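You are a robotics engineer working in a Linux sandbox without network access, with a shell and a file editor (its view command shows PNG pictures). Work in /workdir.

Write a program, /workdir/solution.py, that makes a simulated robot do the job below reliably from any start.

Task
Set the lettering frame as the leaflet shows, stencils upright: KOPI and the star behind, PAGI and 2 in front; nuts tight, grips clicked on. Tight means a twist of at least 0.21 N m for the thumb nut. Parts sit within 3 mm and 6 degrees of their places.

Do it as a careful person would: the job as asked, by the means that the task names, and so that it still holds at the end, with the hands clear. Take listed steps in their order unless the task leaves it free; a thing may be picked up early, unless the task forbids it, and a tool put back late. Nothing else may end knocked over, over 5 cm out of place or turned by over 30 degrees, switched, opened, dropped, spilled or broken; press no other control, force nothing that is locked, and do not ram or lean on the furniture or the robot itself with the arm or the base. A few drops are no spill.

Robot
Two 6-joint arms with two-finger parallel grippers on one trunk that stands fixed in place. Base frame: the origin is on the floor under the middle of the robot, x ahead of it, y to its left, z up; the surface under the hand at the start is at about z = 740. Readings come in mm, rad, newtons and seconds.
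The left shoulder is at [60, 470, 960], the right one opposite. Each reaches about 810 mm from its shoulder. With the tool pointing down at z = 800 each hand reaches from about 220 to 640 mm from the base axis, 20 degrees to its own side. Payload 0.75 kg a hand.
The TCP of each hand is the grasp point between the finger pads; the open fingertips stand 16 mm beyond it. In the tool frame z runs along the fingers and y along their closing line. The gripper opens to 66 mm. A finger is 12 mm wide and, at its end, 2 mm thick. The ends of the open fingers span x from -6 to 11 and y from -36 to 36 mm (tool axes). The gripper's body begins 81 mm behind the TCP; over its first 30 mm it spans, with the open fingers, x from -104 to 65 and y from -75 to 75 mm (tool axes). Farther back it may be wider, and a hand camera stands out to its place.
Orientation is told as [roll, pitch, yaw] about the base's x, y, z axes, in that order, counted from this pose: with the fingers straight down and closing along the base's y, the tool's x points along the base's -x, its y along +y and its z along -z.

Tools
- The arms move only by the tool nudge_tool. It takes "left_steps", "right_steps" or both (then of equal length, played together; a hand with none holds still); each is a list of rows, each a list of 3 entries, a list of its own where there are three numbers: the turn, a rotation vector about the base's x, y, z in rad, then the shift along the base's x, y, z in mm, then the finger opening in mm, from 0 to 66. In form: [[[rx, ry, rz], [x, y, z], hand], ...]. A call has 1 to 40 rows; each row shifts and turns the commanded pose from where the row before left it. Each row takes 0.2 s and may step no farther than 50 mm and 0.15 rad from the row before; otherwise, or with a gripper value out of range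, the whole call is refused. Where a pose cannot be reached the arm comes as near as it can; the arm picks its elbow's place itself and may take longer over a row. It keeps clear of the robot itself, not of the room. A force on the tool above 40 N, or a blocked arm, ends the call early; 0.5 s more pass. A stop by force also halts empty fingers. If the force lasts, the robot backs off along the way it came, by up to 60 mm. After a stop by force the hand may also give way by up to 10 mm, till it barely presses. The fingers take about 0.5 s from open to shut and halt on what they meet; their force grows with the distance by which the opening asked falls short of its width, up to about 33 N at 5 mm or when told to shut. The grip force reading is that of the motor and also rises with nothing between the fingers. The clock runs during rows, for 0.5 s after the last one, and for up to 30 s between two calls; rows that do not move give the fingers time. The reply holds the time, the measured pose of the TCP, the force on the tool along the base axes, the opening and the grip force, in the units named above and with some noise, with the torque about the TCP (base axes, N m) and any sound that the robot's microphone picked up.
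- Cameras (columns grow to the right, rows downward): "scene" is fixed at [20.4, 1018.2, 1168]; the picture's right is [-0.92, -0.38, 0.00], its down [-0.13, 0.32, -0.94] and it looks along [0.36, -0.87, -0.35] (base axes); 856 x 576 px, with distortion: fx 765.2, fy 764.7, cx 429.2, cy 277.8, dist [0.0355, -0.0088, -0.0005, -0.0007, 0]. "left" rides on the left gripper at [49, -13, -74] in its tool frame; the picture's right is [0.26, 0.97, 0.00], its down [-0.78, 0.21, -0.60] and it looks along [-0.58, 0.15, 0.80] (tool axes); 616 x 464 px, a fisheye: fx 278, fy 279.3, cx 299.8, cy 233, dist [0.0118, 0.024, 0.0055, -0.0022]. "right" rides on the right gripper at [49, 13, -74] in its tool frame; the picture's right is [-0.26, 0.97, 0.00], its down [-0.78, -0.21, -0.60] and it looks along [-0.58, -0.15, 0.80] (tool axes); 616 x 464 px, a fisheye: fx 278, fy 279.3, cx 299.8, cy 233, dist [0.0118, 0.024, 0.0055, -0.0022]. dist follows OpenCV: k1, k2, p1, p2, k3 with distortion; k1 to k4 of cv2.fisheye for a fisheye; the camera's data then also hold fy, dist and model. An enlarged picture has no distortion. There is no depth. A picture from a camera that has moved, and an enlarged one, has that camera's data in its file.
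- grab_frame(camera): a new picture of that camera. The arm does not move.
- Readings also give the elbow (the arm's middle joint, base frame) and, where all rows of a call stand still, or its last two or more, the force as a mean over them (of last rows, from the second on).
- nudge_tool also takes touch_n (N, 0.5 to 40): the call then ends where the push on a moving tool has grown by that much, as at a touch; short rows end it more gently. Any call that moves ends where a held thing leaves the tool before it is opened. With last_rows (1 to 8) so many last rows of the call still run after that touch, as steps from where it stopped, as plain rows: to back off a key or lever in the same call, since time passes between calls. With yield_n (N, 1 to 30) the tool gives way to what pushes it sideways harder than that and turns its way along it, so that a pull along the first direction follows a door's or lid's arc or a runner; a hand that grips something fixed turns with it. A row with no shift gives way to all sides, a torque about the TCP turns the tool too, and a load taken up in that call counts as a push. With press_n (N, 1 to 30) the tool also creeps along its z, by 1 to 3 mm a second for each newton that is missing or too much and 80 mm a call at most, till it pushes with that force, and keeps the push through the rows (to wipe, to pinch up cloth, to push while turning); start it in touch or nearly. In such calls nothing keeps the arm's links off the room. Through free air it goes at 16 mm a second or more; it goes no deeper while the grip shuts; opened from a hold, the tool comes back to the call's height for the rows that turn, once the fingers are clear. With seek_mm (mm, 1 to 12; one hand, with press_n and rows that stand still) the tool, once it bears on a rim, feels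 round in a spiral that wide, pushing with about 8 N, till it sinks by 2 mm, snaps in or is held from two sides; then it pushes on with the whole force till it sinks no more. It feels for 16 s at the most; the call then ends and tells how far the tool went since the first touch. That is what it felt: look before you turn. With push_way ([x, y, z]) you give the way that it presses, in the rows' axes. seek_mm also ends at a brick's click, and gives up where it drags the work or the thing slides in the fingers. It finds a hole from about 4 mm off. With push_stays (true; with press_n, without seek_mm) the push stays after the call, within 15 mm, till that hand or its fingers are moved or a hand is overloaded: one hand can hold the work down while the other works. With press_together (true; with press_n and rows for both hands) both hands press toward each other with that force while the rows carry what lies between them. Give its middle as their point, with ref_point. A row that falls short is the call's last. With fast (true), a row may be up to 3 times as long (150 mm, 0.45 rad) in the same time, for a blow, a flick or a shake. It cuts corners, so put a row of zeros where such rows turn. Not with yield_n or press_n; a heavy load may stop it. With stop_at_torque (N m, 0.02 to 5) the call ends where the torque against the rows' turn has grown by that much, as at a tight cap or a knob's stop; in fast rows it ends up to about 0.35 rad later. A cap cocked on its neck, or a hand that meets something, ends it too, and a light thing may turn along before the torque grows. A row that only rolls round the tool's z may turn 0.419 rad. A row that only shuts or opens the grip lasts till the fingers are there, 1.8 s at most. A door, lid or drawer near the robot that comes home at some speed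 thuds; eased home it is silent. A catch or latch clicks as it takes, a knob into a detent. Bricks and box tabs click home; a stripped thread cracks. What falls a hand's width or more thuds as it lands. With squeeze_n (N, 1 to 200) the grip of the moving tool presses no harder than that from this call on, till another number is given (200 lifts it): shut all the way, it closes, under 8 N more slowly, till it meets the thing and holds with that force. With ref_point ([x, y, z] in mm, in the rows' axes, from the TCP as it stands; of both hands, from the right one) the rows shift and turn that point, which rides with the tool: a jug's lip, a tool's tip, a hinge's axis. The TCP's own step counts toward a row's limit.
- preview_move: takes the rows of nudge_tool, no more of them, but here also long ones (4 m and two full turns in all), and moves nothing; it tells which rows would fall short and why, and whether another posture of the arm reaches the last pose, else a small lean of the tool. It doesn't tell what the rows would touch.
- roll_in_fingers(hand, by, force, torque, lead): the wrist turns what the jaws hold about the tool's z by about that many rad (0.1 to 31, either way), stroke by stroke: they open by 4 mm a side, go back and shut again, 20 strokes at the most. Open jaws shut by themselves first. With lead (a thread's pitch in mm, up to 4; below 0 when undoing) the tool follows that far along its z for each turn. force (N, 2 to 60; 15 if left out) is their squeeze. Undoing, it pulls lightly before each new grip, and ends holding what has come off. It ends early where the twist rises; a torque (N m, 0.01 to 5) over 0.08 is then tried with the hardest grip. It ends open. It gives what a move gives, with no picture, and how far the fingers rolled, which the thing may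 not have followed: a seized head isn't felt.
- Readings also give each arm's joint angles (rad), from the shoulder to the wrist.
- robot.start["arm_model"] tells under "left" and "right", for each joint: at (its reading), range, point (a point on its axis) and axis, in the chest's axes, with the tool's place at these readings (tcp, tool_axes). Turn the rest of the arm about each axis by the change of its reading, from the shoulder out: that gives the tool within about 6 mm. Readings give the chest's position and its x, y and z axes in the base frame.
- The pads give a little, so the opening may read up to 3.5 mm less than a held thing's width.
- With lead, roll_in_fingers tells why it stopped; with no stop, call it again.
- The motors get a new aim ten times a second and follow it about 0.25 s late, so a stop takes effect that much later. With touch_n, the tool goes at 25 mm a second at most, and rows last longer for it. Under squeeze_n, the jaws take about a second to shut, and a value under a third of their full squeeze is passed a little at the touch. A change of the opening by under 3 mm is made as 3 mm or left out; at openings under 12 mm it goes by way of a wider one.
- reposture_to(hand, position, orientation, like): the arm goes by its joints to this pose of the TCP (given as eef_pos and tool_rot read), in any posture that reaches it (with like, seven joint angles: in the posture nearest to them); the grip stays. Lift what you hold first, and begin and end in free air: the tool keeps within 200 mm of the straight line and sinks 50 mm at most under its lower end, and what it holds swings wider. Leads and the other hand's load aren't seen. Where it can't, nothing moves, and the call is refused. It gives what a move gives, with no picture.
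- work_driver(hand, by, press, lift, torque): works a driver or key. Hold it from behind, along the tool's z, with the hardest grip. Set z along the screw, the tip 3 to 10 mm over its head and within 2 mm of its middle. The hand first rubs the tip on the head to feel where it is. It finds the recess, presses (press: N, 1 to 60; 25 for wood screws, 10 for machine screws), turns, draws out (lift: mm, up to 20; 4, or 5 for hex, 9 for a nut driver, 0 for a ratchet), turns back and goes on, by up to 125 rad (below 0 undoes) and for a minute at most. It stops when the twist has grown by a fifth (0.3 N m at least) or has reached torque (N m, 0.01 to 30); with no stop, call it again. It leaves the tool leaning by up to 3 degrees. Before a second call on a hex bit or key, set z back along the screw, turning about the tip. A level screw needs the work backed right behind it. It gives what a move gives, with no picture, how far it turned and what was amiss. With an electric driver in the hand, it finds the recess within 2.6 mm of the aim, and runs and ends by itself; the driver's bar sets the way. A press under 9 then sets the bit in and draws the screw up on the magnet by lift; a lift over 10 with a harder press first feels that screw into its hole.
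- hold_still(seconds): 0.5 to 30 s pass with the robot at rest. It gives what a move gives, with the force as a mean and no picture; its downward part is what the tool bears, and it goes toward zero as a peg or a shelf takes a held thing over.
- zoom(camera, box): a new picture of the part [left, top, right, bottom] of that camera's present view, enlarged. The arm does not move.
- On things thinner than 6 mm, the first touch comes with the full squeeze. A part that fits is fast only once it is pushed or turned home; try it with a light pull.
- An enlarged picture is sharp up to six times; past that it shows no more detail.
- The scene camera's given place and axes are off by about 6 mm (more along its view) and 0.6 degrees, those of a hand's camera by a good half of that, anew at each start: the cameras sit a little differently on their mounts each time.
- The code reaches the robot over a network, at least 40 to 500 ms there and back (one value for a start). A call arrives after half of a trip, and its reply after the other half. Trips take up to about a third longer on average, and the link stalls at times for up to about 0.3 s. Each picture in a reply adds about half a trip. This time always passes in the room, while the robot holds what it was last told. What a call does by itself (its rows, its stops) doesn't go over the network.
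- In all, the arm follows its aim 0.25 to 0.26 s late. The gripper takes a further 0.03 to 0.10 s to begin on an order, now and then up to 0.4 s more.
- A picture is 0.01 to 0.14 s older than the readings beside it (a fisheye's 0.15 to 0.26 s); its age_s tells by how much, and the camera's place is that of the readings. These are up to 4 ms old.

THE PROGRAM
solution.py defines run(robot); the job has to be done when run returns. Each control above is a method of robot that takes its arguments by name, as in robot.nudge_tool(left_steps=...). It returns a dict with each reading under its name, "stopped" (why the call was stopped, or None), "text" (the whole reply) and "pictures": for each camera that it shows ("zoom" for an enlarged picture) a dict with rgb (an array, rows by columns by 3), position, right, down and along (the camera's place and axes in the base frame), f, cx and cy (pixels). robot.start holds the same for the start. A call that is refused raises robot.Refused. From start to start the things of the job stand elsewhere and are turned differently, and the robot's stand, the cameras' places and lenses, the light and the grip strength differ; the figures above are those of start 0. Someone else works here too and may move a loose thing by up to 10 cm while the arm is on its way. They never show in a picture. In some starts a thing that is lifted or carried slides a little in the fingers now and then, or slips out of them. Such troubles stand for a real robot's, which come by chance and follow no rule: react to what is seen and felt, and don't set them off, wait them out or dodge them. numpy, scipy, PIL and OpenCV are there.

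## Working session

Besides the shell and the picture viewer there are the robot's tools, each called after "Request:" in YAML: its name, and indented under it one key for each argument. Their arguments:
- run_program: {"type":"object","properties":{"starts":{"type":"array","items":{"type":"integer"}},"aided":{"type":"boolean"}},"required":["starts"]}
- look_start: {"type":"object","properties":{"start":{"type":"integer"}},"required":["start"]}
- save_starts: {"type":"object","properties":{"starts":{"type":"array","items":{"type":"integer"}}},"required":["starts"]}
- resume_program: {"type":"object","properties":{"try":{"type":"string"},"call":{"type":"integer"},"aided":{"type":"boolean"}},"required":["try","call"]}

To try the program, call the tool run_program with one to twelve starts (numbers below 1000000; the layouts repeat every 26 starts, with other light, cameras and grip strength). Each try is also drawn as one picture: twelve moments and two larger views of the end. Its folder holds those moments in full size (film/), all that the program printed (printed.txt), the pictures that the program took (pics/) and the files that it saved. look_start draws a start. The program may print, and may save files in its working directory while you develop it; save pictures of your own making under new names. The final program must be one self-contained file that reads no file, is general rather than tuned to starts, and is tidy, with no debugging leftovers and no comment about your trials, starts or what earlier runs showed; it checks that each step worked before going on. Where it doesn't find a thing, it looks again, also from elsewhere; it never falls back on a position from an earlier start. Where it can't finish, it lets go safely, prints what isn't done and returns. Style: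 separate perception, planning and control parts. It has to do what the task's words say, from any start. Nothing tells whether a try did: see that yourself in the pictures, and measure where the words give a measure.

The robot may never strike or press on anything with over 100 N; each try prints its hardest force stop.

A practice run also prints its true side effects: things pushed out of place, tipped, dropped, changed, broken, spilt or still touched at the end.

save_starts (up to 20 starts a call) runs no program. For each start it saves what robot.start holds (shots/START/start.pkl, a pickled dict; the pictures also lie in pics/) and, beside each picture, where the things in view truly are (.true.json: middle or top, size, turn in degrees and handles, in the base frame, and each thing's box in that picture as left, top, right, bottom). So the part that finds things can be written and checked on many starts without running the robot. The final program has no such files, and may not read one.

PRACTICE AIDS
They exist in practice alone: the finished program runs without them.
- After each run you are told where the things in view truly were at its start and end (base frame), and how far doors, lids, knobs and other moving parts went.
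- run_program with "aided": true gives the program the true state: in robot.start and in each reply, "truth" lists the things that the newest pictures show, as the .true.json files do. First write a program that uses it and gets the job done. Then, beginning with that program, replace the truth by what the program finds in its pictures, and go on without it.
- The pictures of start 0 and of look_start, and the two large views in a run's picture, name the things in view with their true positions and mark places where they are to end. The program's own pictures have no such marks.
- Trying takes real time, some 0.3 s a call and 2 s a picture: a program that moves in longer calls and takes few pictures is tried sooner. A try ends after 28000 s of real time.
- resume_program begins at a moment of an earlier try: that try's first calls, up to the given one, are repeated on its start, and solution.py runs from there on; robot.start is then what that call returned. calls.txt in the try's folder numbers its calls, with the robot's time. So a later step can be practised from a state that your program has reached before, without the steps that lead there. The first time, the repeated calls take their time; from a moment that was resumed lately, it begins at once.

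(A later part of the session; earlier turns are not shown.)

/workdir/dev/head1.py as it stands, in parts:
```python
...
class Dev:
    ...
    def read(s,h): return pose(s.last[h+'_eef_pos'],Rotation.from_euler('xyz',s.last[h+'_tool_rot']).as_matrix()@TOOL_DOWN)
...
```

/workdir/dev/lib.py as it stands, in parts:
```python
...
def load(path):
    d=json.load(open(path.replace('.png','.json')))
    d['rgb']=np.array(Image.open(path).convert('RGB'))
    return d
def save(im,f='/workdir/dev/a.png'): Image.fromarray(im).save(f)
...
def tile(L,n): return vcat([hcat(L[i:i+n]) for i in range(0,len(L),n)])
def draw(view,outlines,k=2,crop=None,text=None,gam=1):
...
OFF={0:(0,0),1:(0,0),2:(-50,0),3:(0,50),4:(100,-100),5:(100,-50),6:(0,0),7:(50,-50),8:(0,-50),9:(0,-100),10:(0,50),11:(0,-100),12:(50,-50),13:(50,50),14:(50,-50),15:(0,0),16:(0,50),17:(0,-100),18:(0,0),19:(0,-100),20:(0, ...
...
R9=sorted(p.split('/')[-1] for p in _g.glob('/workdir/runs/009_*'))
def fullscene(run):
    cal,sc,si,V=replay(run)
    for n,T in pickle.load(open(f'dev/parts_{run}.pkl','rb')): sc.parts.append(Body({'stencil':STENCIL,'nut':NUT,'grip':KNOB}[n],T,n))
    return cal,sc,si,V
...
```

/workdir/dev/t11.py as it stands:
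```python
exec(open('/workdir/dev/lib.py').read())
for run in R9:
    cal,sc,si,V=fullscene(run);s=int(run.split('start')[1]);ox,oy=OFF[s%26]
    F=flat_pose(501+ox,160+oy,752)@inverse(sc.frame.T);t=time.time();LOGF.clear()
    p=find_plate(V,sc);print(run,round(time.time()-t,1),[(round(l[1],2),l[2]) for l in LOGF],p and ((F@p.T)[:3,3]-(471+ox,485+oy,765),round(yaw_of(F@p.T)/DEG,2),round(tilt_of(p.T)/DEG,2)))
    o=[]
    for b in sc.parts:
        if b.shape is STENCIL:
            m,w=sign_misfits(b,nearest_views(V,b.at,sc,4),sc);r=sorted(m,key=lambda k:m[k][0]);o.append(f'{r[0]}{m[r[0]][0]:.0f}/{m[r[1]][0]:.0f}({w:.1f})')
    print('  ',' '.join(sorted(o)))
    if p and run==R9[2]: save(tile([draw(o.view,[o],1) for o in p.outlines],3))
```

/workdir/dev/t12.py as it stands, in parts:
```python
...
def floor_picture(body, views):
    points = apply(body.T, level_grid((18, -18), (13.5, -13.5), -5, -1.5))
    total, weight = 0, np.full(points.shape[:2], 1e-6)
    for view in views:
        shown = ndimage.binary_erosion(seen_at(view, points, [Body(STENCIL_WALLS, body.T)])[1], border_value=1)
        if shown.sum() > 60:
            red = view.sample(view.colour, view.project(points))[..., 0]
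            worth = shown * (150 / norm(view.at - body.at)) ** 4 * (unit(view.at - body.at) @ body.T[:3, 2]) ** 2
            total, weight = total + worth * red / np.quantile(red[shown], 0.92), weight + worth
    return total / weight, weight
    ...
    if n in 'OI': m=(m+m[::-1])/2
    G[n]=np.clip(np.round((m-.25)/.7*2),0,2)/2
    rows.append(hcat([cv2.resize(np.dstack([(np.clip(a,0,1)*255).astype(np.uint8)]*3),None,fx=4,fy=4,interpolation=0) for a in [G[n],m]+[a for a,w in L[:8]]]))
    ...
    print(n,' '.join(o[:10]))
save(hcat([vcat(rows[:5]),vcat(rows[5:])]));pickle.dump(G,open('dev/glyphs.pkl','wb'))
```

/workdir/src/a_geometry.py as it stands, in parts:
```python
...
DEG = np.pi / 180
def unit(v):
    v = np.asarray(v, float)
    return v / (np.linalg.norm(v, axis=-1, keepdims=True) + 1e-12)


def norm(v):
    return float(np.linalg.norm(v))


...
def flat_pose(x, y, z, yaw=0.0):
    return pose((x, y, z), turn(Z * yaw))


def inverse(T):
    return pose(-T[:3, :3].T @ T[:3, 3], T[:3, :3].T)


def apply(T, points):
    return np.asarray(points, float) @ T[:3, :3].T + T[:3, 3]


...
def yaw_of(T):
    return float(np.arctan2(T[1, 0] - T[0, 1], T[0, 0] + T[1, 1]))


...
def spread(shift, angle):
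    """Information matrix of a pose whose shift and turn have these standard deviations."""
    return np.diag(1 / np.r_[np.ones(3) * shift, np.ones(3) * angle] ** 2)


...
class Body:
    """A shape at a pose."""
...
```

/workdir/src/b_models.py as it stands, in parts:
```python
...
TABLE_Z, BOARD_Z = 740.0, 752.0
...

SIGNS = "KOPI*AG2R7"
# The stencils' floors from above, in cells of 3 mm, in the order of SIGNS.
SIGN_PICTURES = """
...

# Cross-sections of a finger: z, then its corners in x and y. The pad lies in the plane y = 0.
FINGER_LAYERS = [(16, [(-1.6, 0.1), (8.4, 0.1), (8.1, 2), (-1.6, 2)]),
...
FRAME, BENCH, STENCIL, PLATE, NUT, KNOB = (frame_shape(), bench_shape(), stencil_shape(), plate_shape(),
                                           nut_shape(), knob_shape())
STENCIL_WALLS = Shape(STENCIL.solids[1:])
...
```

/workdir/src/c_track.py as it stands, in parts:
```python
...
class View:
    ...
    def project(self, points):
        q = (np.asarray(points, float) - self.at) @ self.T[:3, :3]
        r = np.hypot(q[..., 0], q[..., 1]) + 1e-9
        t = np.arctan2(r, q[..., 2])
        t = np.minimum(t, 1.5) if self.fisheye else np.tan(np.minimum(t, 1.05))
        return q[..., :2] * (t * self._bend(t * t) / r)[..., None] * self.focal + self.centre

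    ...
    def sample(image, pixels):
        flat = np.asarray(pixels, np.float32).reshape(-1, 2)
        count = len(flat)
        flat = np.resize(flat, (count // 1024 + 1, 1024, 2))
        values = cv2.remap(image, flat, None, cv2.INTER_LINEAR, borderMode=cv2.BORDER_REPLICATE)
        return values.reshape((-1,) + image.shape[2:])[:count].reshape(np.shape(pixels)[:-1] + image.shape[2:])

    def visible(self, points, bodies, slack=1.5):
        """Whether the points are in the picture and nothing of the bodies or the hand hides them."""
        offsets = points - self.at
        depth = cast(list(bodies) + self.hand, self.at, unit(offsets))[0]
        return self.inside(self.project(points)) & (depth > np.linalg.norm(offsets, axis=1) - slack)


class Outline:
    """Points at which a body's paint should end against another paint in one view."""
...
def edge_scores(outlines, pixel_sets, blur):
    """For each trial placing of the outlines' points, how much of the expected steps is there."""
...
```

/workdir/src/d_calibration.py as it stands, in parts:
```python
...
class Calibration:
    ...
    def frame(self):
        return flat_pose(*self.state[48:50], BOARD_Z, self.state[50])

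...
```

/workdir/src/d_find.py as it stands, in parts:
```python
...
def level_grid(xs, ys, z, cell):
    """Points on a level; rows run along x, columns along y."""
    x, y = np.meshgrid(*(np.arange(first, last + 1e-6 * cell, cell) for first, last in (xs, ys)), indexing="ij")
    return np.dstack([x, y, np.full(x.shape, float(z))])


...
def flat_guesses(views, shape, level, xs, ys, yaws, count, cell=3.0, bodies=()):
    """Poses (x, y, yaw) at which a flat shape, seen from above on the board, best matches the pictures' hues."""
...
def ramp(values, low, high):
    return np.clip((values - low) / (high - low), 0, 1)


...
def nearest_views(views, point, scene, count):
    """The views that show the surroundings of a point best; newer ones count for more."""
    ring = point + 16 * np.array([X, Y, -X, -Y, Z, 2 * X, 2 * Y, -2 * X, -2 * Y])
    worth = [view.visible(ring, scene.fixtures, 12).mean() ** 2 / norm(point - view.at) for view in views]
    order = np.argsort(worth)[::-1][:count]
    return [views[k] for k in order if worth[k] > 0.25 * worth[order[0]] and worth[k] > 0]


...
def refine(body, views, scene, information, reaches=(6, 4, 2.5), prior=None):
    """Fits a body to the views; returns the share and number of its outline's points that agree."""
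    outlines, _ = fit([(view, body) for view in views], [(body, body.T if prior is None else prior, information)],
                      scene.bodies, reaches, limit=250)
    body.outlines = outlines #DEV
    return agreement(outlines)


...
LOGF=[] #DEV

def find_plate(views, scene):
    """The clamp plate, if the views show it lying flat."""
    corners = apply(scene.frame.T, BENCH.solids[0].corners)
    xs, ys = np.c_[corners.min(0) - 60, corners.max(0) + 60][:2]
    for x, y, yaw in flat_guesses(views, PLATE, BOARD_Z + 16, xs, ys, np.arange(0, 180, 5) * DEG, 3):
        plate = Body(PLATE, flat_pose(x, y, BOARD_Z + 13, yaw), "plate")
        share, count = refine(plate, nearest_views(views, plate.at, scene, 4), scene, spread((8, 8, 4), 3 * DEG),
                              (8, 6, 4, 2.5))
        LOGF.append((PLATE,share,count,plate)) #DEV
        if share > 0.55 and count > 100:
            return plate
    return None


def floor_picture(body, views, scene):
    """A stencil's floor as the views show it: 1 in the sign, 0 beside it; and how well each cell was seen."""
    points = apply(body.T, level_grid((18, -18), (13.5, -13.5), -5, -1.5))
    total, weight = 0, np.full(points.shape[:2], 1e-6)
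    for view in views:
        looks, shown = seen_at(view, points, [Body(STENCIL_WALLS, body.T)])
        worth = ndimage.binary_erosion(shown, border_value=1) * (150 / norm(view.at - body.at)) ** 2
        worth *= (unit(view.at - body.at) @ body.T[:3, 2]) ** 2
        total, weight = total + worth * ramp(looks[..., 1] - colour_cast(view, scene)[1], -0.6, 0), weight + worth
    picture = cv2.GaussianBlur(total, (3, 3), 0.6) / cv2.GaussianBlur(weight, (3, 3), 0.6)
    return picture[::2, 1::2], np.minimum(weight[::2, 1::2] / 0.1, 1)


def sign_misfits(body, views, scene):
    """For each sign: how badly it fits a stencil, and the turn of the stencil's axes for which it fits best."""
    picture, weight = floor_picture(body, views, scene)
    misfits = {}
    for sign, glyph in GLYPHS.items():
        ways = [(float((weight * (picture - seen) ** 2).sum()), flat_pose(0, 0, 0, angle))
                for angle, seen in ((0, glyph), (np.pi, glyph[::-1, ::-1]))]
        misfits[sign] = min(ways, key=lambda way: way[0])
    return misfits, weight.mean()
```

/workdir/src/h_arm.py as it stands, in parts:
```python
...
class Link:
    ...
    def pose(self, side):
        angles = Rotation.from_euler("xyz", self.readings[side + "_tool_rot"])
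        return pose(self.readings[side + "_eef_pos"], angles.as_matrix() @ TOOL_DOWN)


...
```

View /workdir/dev/a.png

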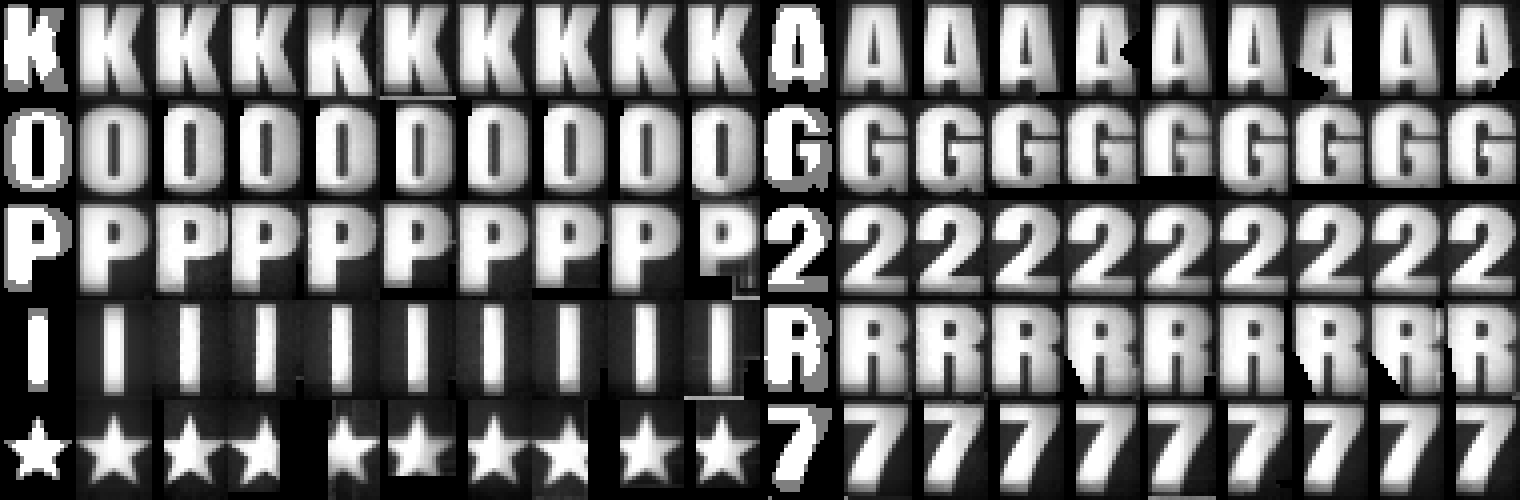

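```bash
cd /workdir && sed -i 's|            total, weight = total + worth \* red / np.quantile(red\[shown\], 0.92), weight + worth|            bright = np.maximum(ndimage.maximum_filter(red * shown, 5), 0.6 * np.quantile(red[shown], 0.92))\n            total, weight = total + worth * ramp(red / bright, 0.35, 0.85), weight + worth|; s|np.round((m-.25)/.7\*2)|np.round(m*2)|' dev/t12.py && python3 dev/t12.py && python3 - <<'E'
import pickle,numpy as np
G=pickle.load(open('dev/glyphs.pkl','rb'));S="KOPI*AG2R7"
blocks=['\n'.join(' '.join(''.join('.+#'[int(v*2)] for v in G[n][r]) for n in part) for r in range(25)) for part in (S[:5],S[5:])]
s=open('src/b_models.py').read()
a=s.index("# The stencils' floors from above");b=s.index("# Cross-sections of a finger")
s=s[:a]+'''# The stencils' floors from above, in cells of 1.5 mm, in the order of SIGNS.
SIGN_PICTURES = """
'''+'\n\n'.join(blocks)+'''
"""
GLYPHS = dict(zip(SIGNS, (np.array([[".+#".index(mark) / 2 for mark in line.split()[k]] for line in block.splitlines()])
                          for block in SIGN_PICTURES.strip().split("\\n\\n") for k in range(5))))

'''+s[b:]
open('src/b_models.py','w').write(s)
s=open('src/d_find.py').read()
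a=s.index("def find_plate")
s=s[:a]+'''def find_plate(views, scene):
    """The clamp plate, if the views show it lying flat."""
    corners = apply(scene.frame.T, BENCH.solids[0].corners)
    xs, ys = np.c_[corners.min(0) - 60, corners.max(0) + 60][:2]
    shifts = level_grid((-30, 30), (-12, 12), 0, 2.0).reshape(-1, 3)[:, [1, 0, 2]]
    best, most = None, 0.6
    for x, y, yaw in flat_guesses(views, PLATE, BOARD_Z + 16, xs, ys, np.arange(0, 180, 5) * DEG, 3):
        plate = Body(PLATE, flat_pose(x, y, BOARD_Z + 13, yaw), "plate")
        near = nearest_views(views, plate.at, scene, 5)
        for _ in range(2):
            outlines = [o for o in (Outline(view, plate, scene.bodies, 150) for view in near) if len(o)]
            if outlines:
                scores = sum(edge_scores([o], o.view.project(apply(plate.T, o.local + shifts[:, None])), 3) * len(o)
                             for o in outlines)
                plate.T = plate.T @ pose(shifts[scores.argmax()])
                share, count = refine(plate, near, scene, spread((8, 8, 4), 3 * DEG), (6, 4, 2.5))
                LOGF.append((PLATE,share,count,plate)) #DEV
                if share > most and count > 100:
                    best, most = copy.copy(plate), share
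        if most > 0.8:
            break
    return best


def floor_picture(body, views):
    """A stencil's floor as the views show it: 1 in the sign, 0 beside it; and how well each cell was seen."""
    points = apply(body.T, level_grid((18, -18), (13.5, -13.5), -5, -1.5))
    total, weight = 0, np.full(points.shape[:2], 1e-6)
    for view in views:
        shown = ndimage.binary_erosion(view.visible(points.reshape(-1, 3), [Body(STENCIL_WALLS, body.T)])
                                       .reshape(weight.shape), border_value=1)
        if shown.sum() > 60:
            red = view.sample(view.colour, view.project(points))[..., 0]
            bright = np.maximum(ndimage.maximum_filter(red * shown, 5), 0.6 * np.quantile(red[shown], 0.92))
            worth = shown * (150 / norm(view.at - body.at)) ** 4 * (unit(view.at - body.at) @ body.T[:3, 2]) ** 2
            total, weight = total + worth * ramp(red / bright, 0.35, 0.85), weight + worth
    return total / weight, np.minimum(weight / 0.03, 1)


def sign_misfits(body, views):
    """How badly each of the signs fits a stencil, as its axes stand and turned half round."""
    picture, weight = floor_picture(body, views)
    nudges = list(itertools.product((-1, 0, 1), repeat=2))
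    return np.array([[min((weight * (picture - np.roll(GLYPHS[sign][::way, ::way], nudge, (0, 1))) ** 2).sum()
                          for nudge in nudges) for way in (1, -1)] for sign in SIGNS])
'''
open('src/d_find.py','w').write(s)
E
sed -i "s|m,w=sign_misfits.*|m=sign_misfits(b,nearest_views(V,b.at,sc,4));r=np.argsort(m.min(1));o.append(f'{SIGNS[r[0]]}:{m[r[0]].min():.0f}/{m[r[1]].min():.0f}/{m[r[0]].max():.0f}')|" dev/t11.py; python3 dev/t11.py
```

```text
K 0.97/A0.73 0.98/R0.71 0.94/A0.72 0.92/A0.67 0.98/A0.72 0.98/R0.71 0.99/A0.73 0.99/A0.72
O 0.97/G0.85 0.95/G0.86 0.97/G0.84 0.96/G0.85 0.97/G0.85 0.96/G0.85 0.96/G0.85 0.97/G0.86
P 0.96/R0.67 0.98/R0.70 0.99/R0.71 0.97/R0.68 0.98/R0.70 0.98/R0.67 0.99/R0.68 0.92/20.59 0.98/R0.70 0.98/R0.69
I 0.98/70.51 0.98/70.50 0.97/70.50 0.97/70.48 0.98/70.50 0.97/70.48 0.98/70.51 0.86/70.40 0.95/70.45 0.96/70.45
* 0.99/K0.44 0.95/70.46 0.97/K0.50 0.97/70.54 0.99/K0.44 0.96/P0.47 0.98/K0.45 0.99/K0.45
A 0.98/R0.72 0.96/K0.71 0.97/R0.71 0.97/R0.71 0.97/K0.72 0.92/K0.73 0.97/R0.71 0.98/R0.68
G 0.97/O0.87 0.97/O0.83 0.98/O0.86 0.97/O0.88 0.98/O0.87 0.98/O0.85 0.98/O0.85 0.98/O0.88
2 0.98/70.61 0.98/70.63 0.98/70.63 0.97/70.64 0.98/70.64 0.98/70.63 0.98/70.63 0.98/70.63
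R 0.98/G0.81 0.98/G0.80 0.97/G0.77 0.98/G0.81 0.98/G0.80 0.98/G0.76 0.97/G0.77 0.98/G0.80
7 0.99/20.63 0.99/20.64 0.99/20.65 0.93/20.56 0.98/20.62 0.99/20.64 0.99/20.64 0.99/20.65
009_start28 1.3 [(0.25, 158), (0.13, 73), (0.8, 384), (0.8, 386)] (array([-0.12, -0.37,  0.51]), 89.99, 0.16)
   *:2/89/60 2:4/81/124 7:2/63/74 A:3/47/58 G:5/28/50 I:3/86/3 I:4/84/4 K:6/54/82 O:5/24/5 P:16/75/148 P:4/61/145 R:4/36/48
009_start30 1.3 [(0.36, 211), (0.39, 183), (0.88, 586), (0.88, 586)] (array([0.04, 0.1 , 0.32]), 89.93, 0.11)
   *:6/71/46 2:4/75/125 7:2/62/69 A:6/44/56 G:4/28/45 I:4/87/4 I:5/83/5 K:4/58/96 O:8/24/8 P:3/63/143 P:5/57/141 R:4/36/43
009_start36 1.0 [(0.9, 419), (0.9, 419)] (array([ 0.06,  0.31, -0.28]), 89.96, 0.06)
   *:4/70/41 2:5/75/120 7:2/62/71 A:4/42/53 G:3/23/41 I:4/84/4 I:4/85/4 K:11/57/82 O:6/24/6 P:3/53/134 P:3/62/143 R:5/36/40
009_start39 1.3 [(0.39, 152), (0.36, 140), (0.16, 68), (0.19, 77), (0.39, 156), (0.36, 140)] None
   *:4/56/56 2:5/73/119 7:15/81/84 A:5/43/53 G:4/18/34 I:21/95/21 I:4/83/4 K:22/71/100 O:7/23/7 P:10/49/94 P:3/61/142 R:5/36/41
009_start45 1.5 [(0.79, 394), (0.78, 392), (0.3, 160), (0.34, 156), (0.26, 178), (0.4, 213)] (array([-0.09,  0.23, -0.06]), 90.06, 0.28)
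   *:2/86/58 2:4/75/121 7:5/56/67 A:4/45/55 G:5/26/46 I:7/89/7 I:8/89/8 K:4/54/84 O:6/23/6 P:3/63/142 P:5/61/141 R:4/33/34
009_start46 1.0 [(0.88, 415), (0.88, 415)] (array([ 0.32,  0.56, -1.08]), 89.9, 0.2)
   *:5/78/53 2:3/77/123 7:2/63/72 A:11/35/32 G:3/24/42 I:4/85/4 I:4/88/4 K:4/58/93 O:8/24/8 P:4/63/141 P:6/41/118 R:4/37/40
009_start47 1.0 [(0.84, 402), (0.83, 397)] (array([-0.22, -0.09,  0.44]), 89.98, 0.09)
   *:3/79/58 2:4/75/119 7:2/62/70 A:4/41/53 G:4/25/42 I:3/85/3 I:3/87/3 K:3/55/86 O:6/24/6 P:3/62/141 P:8/11/71 R:6/34/34
009_start50 1.6 [(0.76, 354), (0.76, 357), (0.33, 202), (0.38, 188), (0.3, 220), (0.39, 261)] (array([-2.59,  0.06,  0.11]), 89.99, 0.85)
   *:2/79/59 2:3/74/124 7:2/63/72 A:3/43/48 G:4/20/39 I:3/87/3 I:4/86/4 K:3/57/87 O:5/24/5 P:3/54/134 P:6/64/138 R:3/34/42
```

```bash
cd /workdir && cat > /tmp/t.py <<'E'
exec(open('/workdir/dev/lib.py').read())
ims=[]
for run in (R9[3],R9[7]):
    cal,sc,si,V=fullscene(run);s=int(run.split('start')[1]);ox,oy=OFF[s%26]
    F=flat_pose(501+ox,160+oy,752)@inverse(sc.frame.T)
    LOGF.clear();find_plate(V,sc);print([((F@l[3].T)[:3,3]-(471+ox,485+oy,765),round(yaw_of(l[3].T)/DEG)) for l in LOGF[::2]])
    p=Body(PLATE,inverse(F)@flat_pose(471+ox,485+oy,765,np.pi/2));near=nearest_views(V,p.at,sc,3)
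    print(refine(p,near,sc,spread(1,.01)))
    ims+=[draw(o.view,[o],1) for o in p.outlines]
save(tile(ims,3))
E
python3 /tmp/t.py
```

```text
[(array([ -32.01, -676.16,    4.01]), 89), (array([ -83.67, -639.61,   -0.24]), 0), (array([ -32.06, -676.16,    4.02]), 89)]
(0.9069767441860465, 468)
[(array([-2.59,  0.06,  0.11]), 90), (array([  15.31, -681.91,  -10.85]), 89), (array([  35.64, -680.55,   -9.24]), 90)]
(0.7590618336886994, 356)
```

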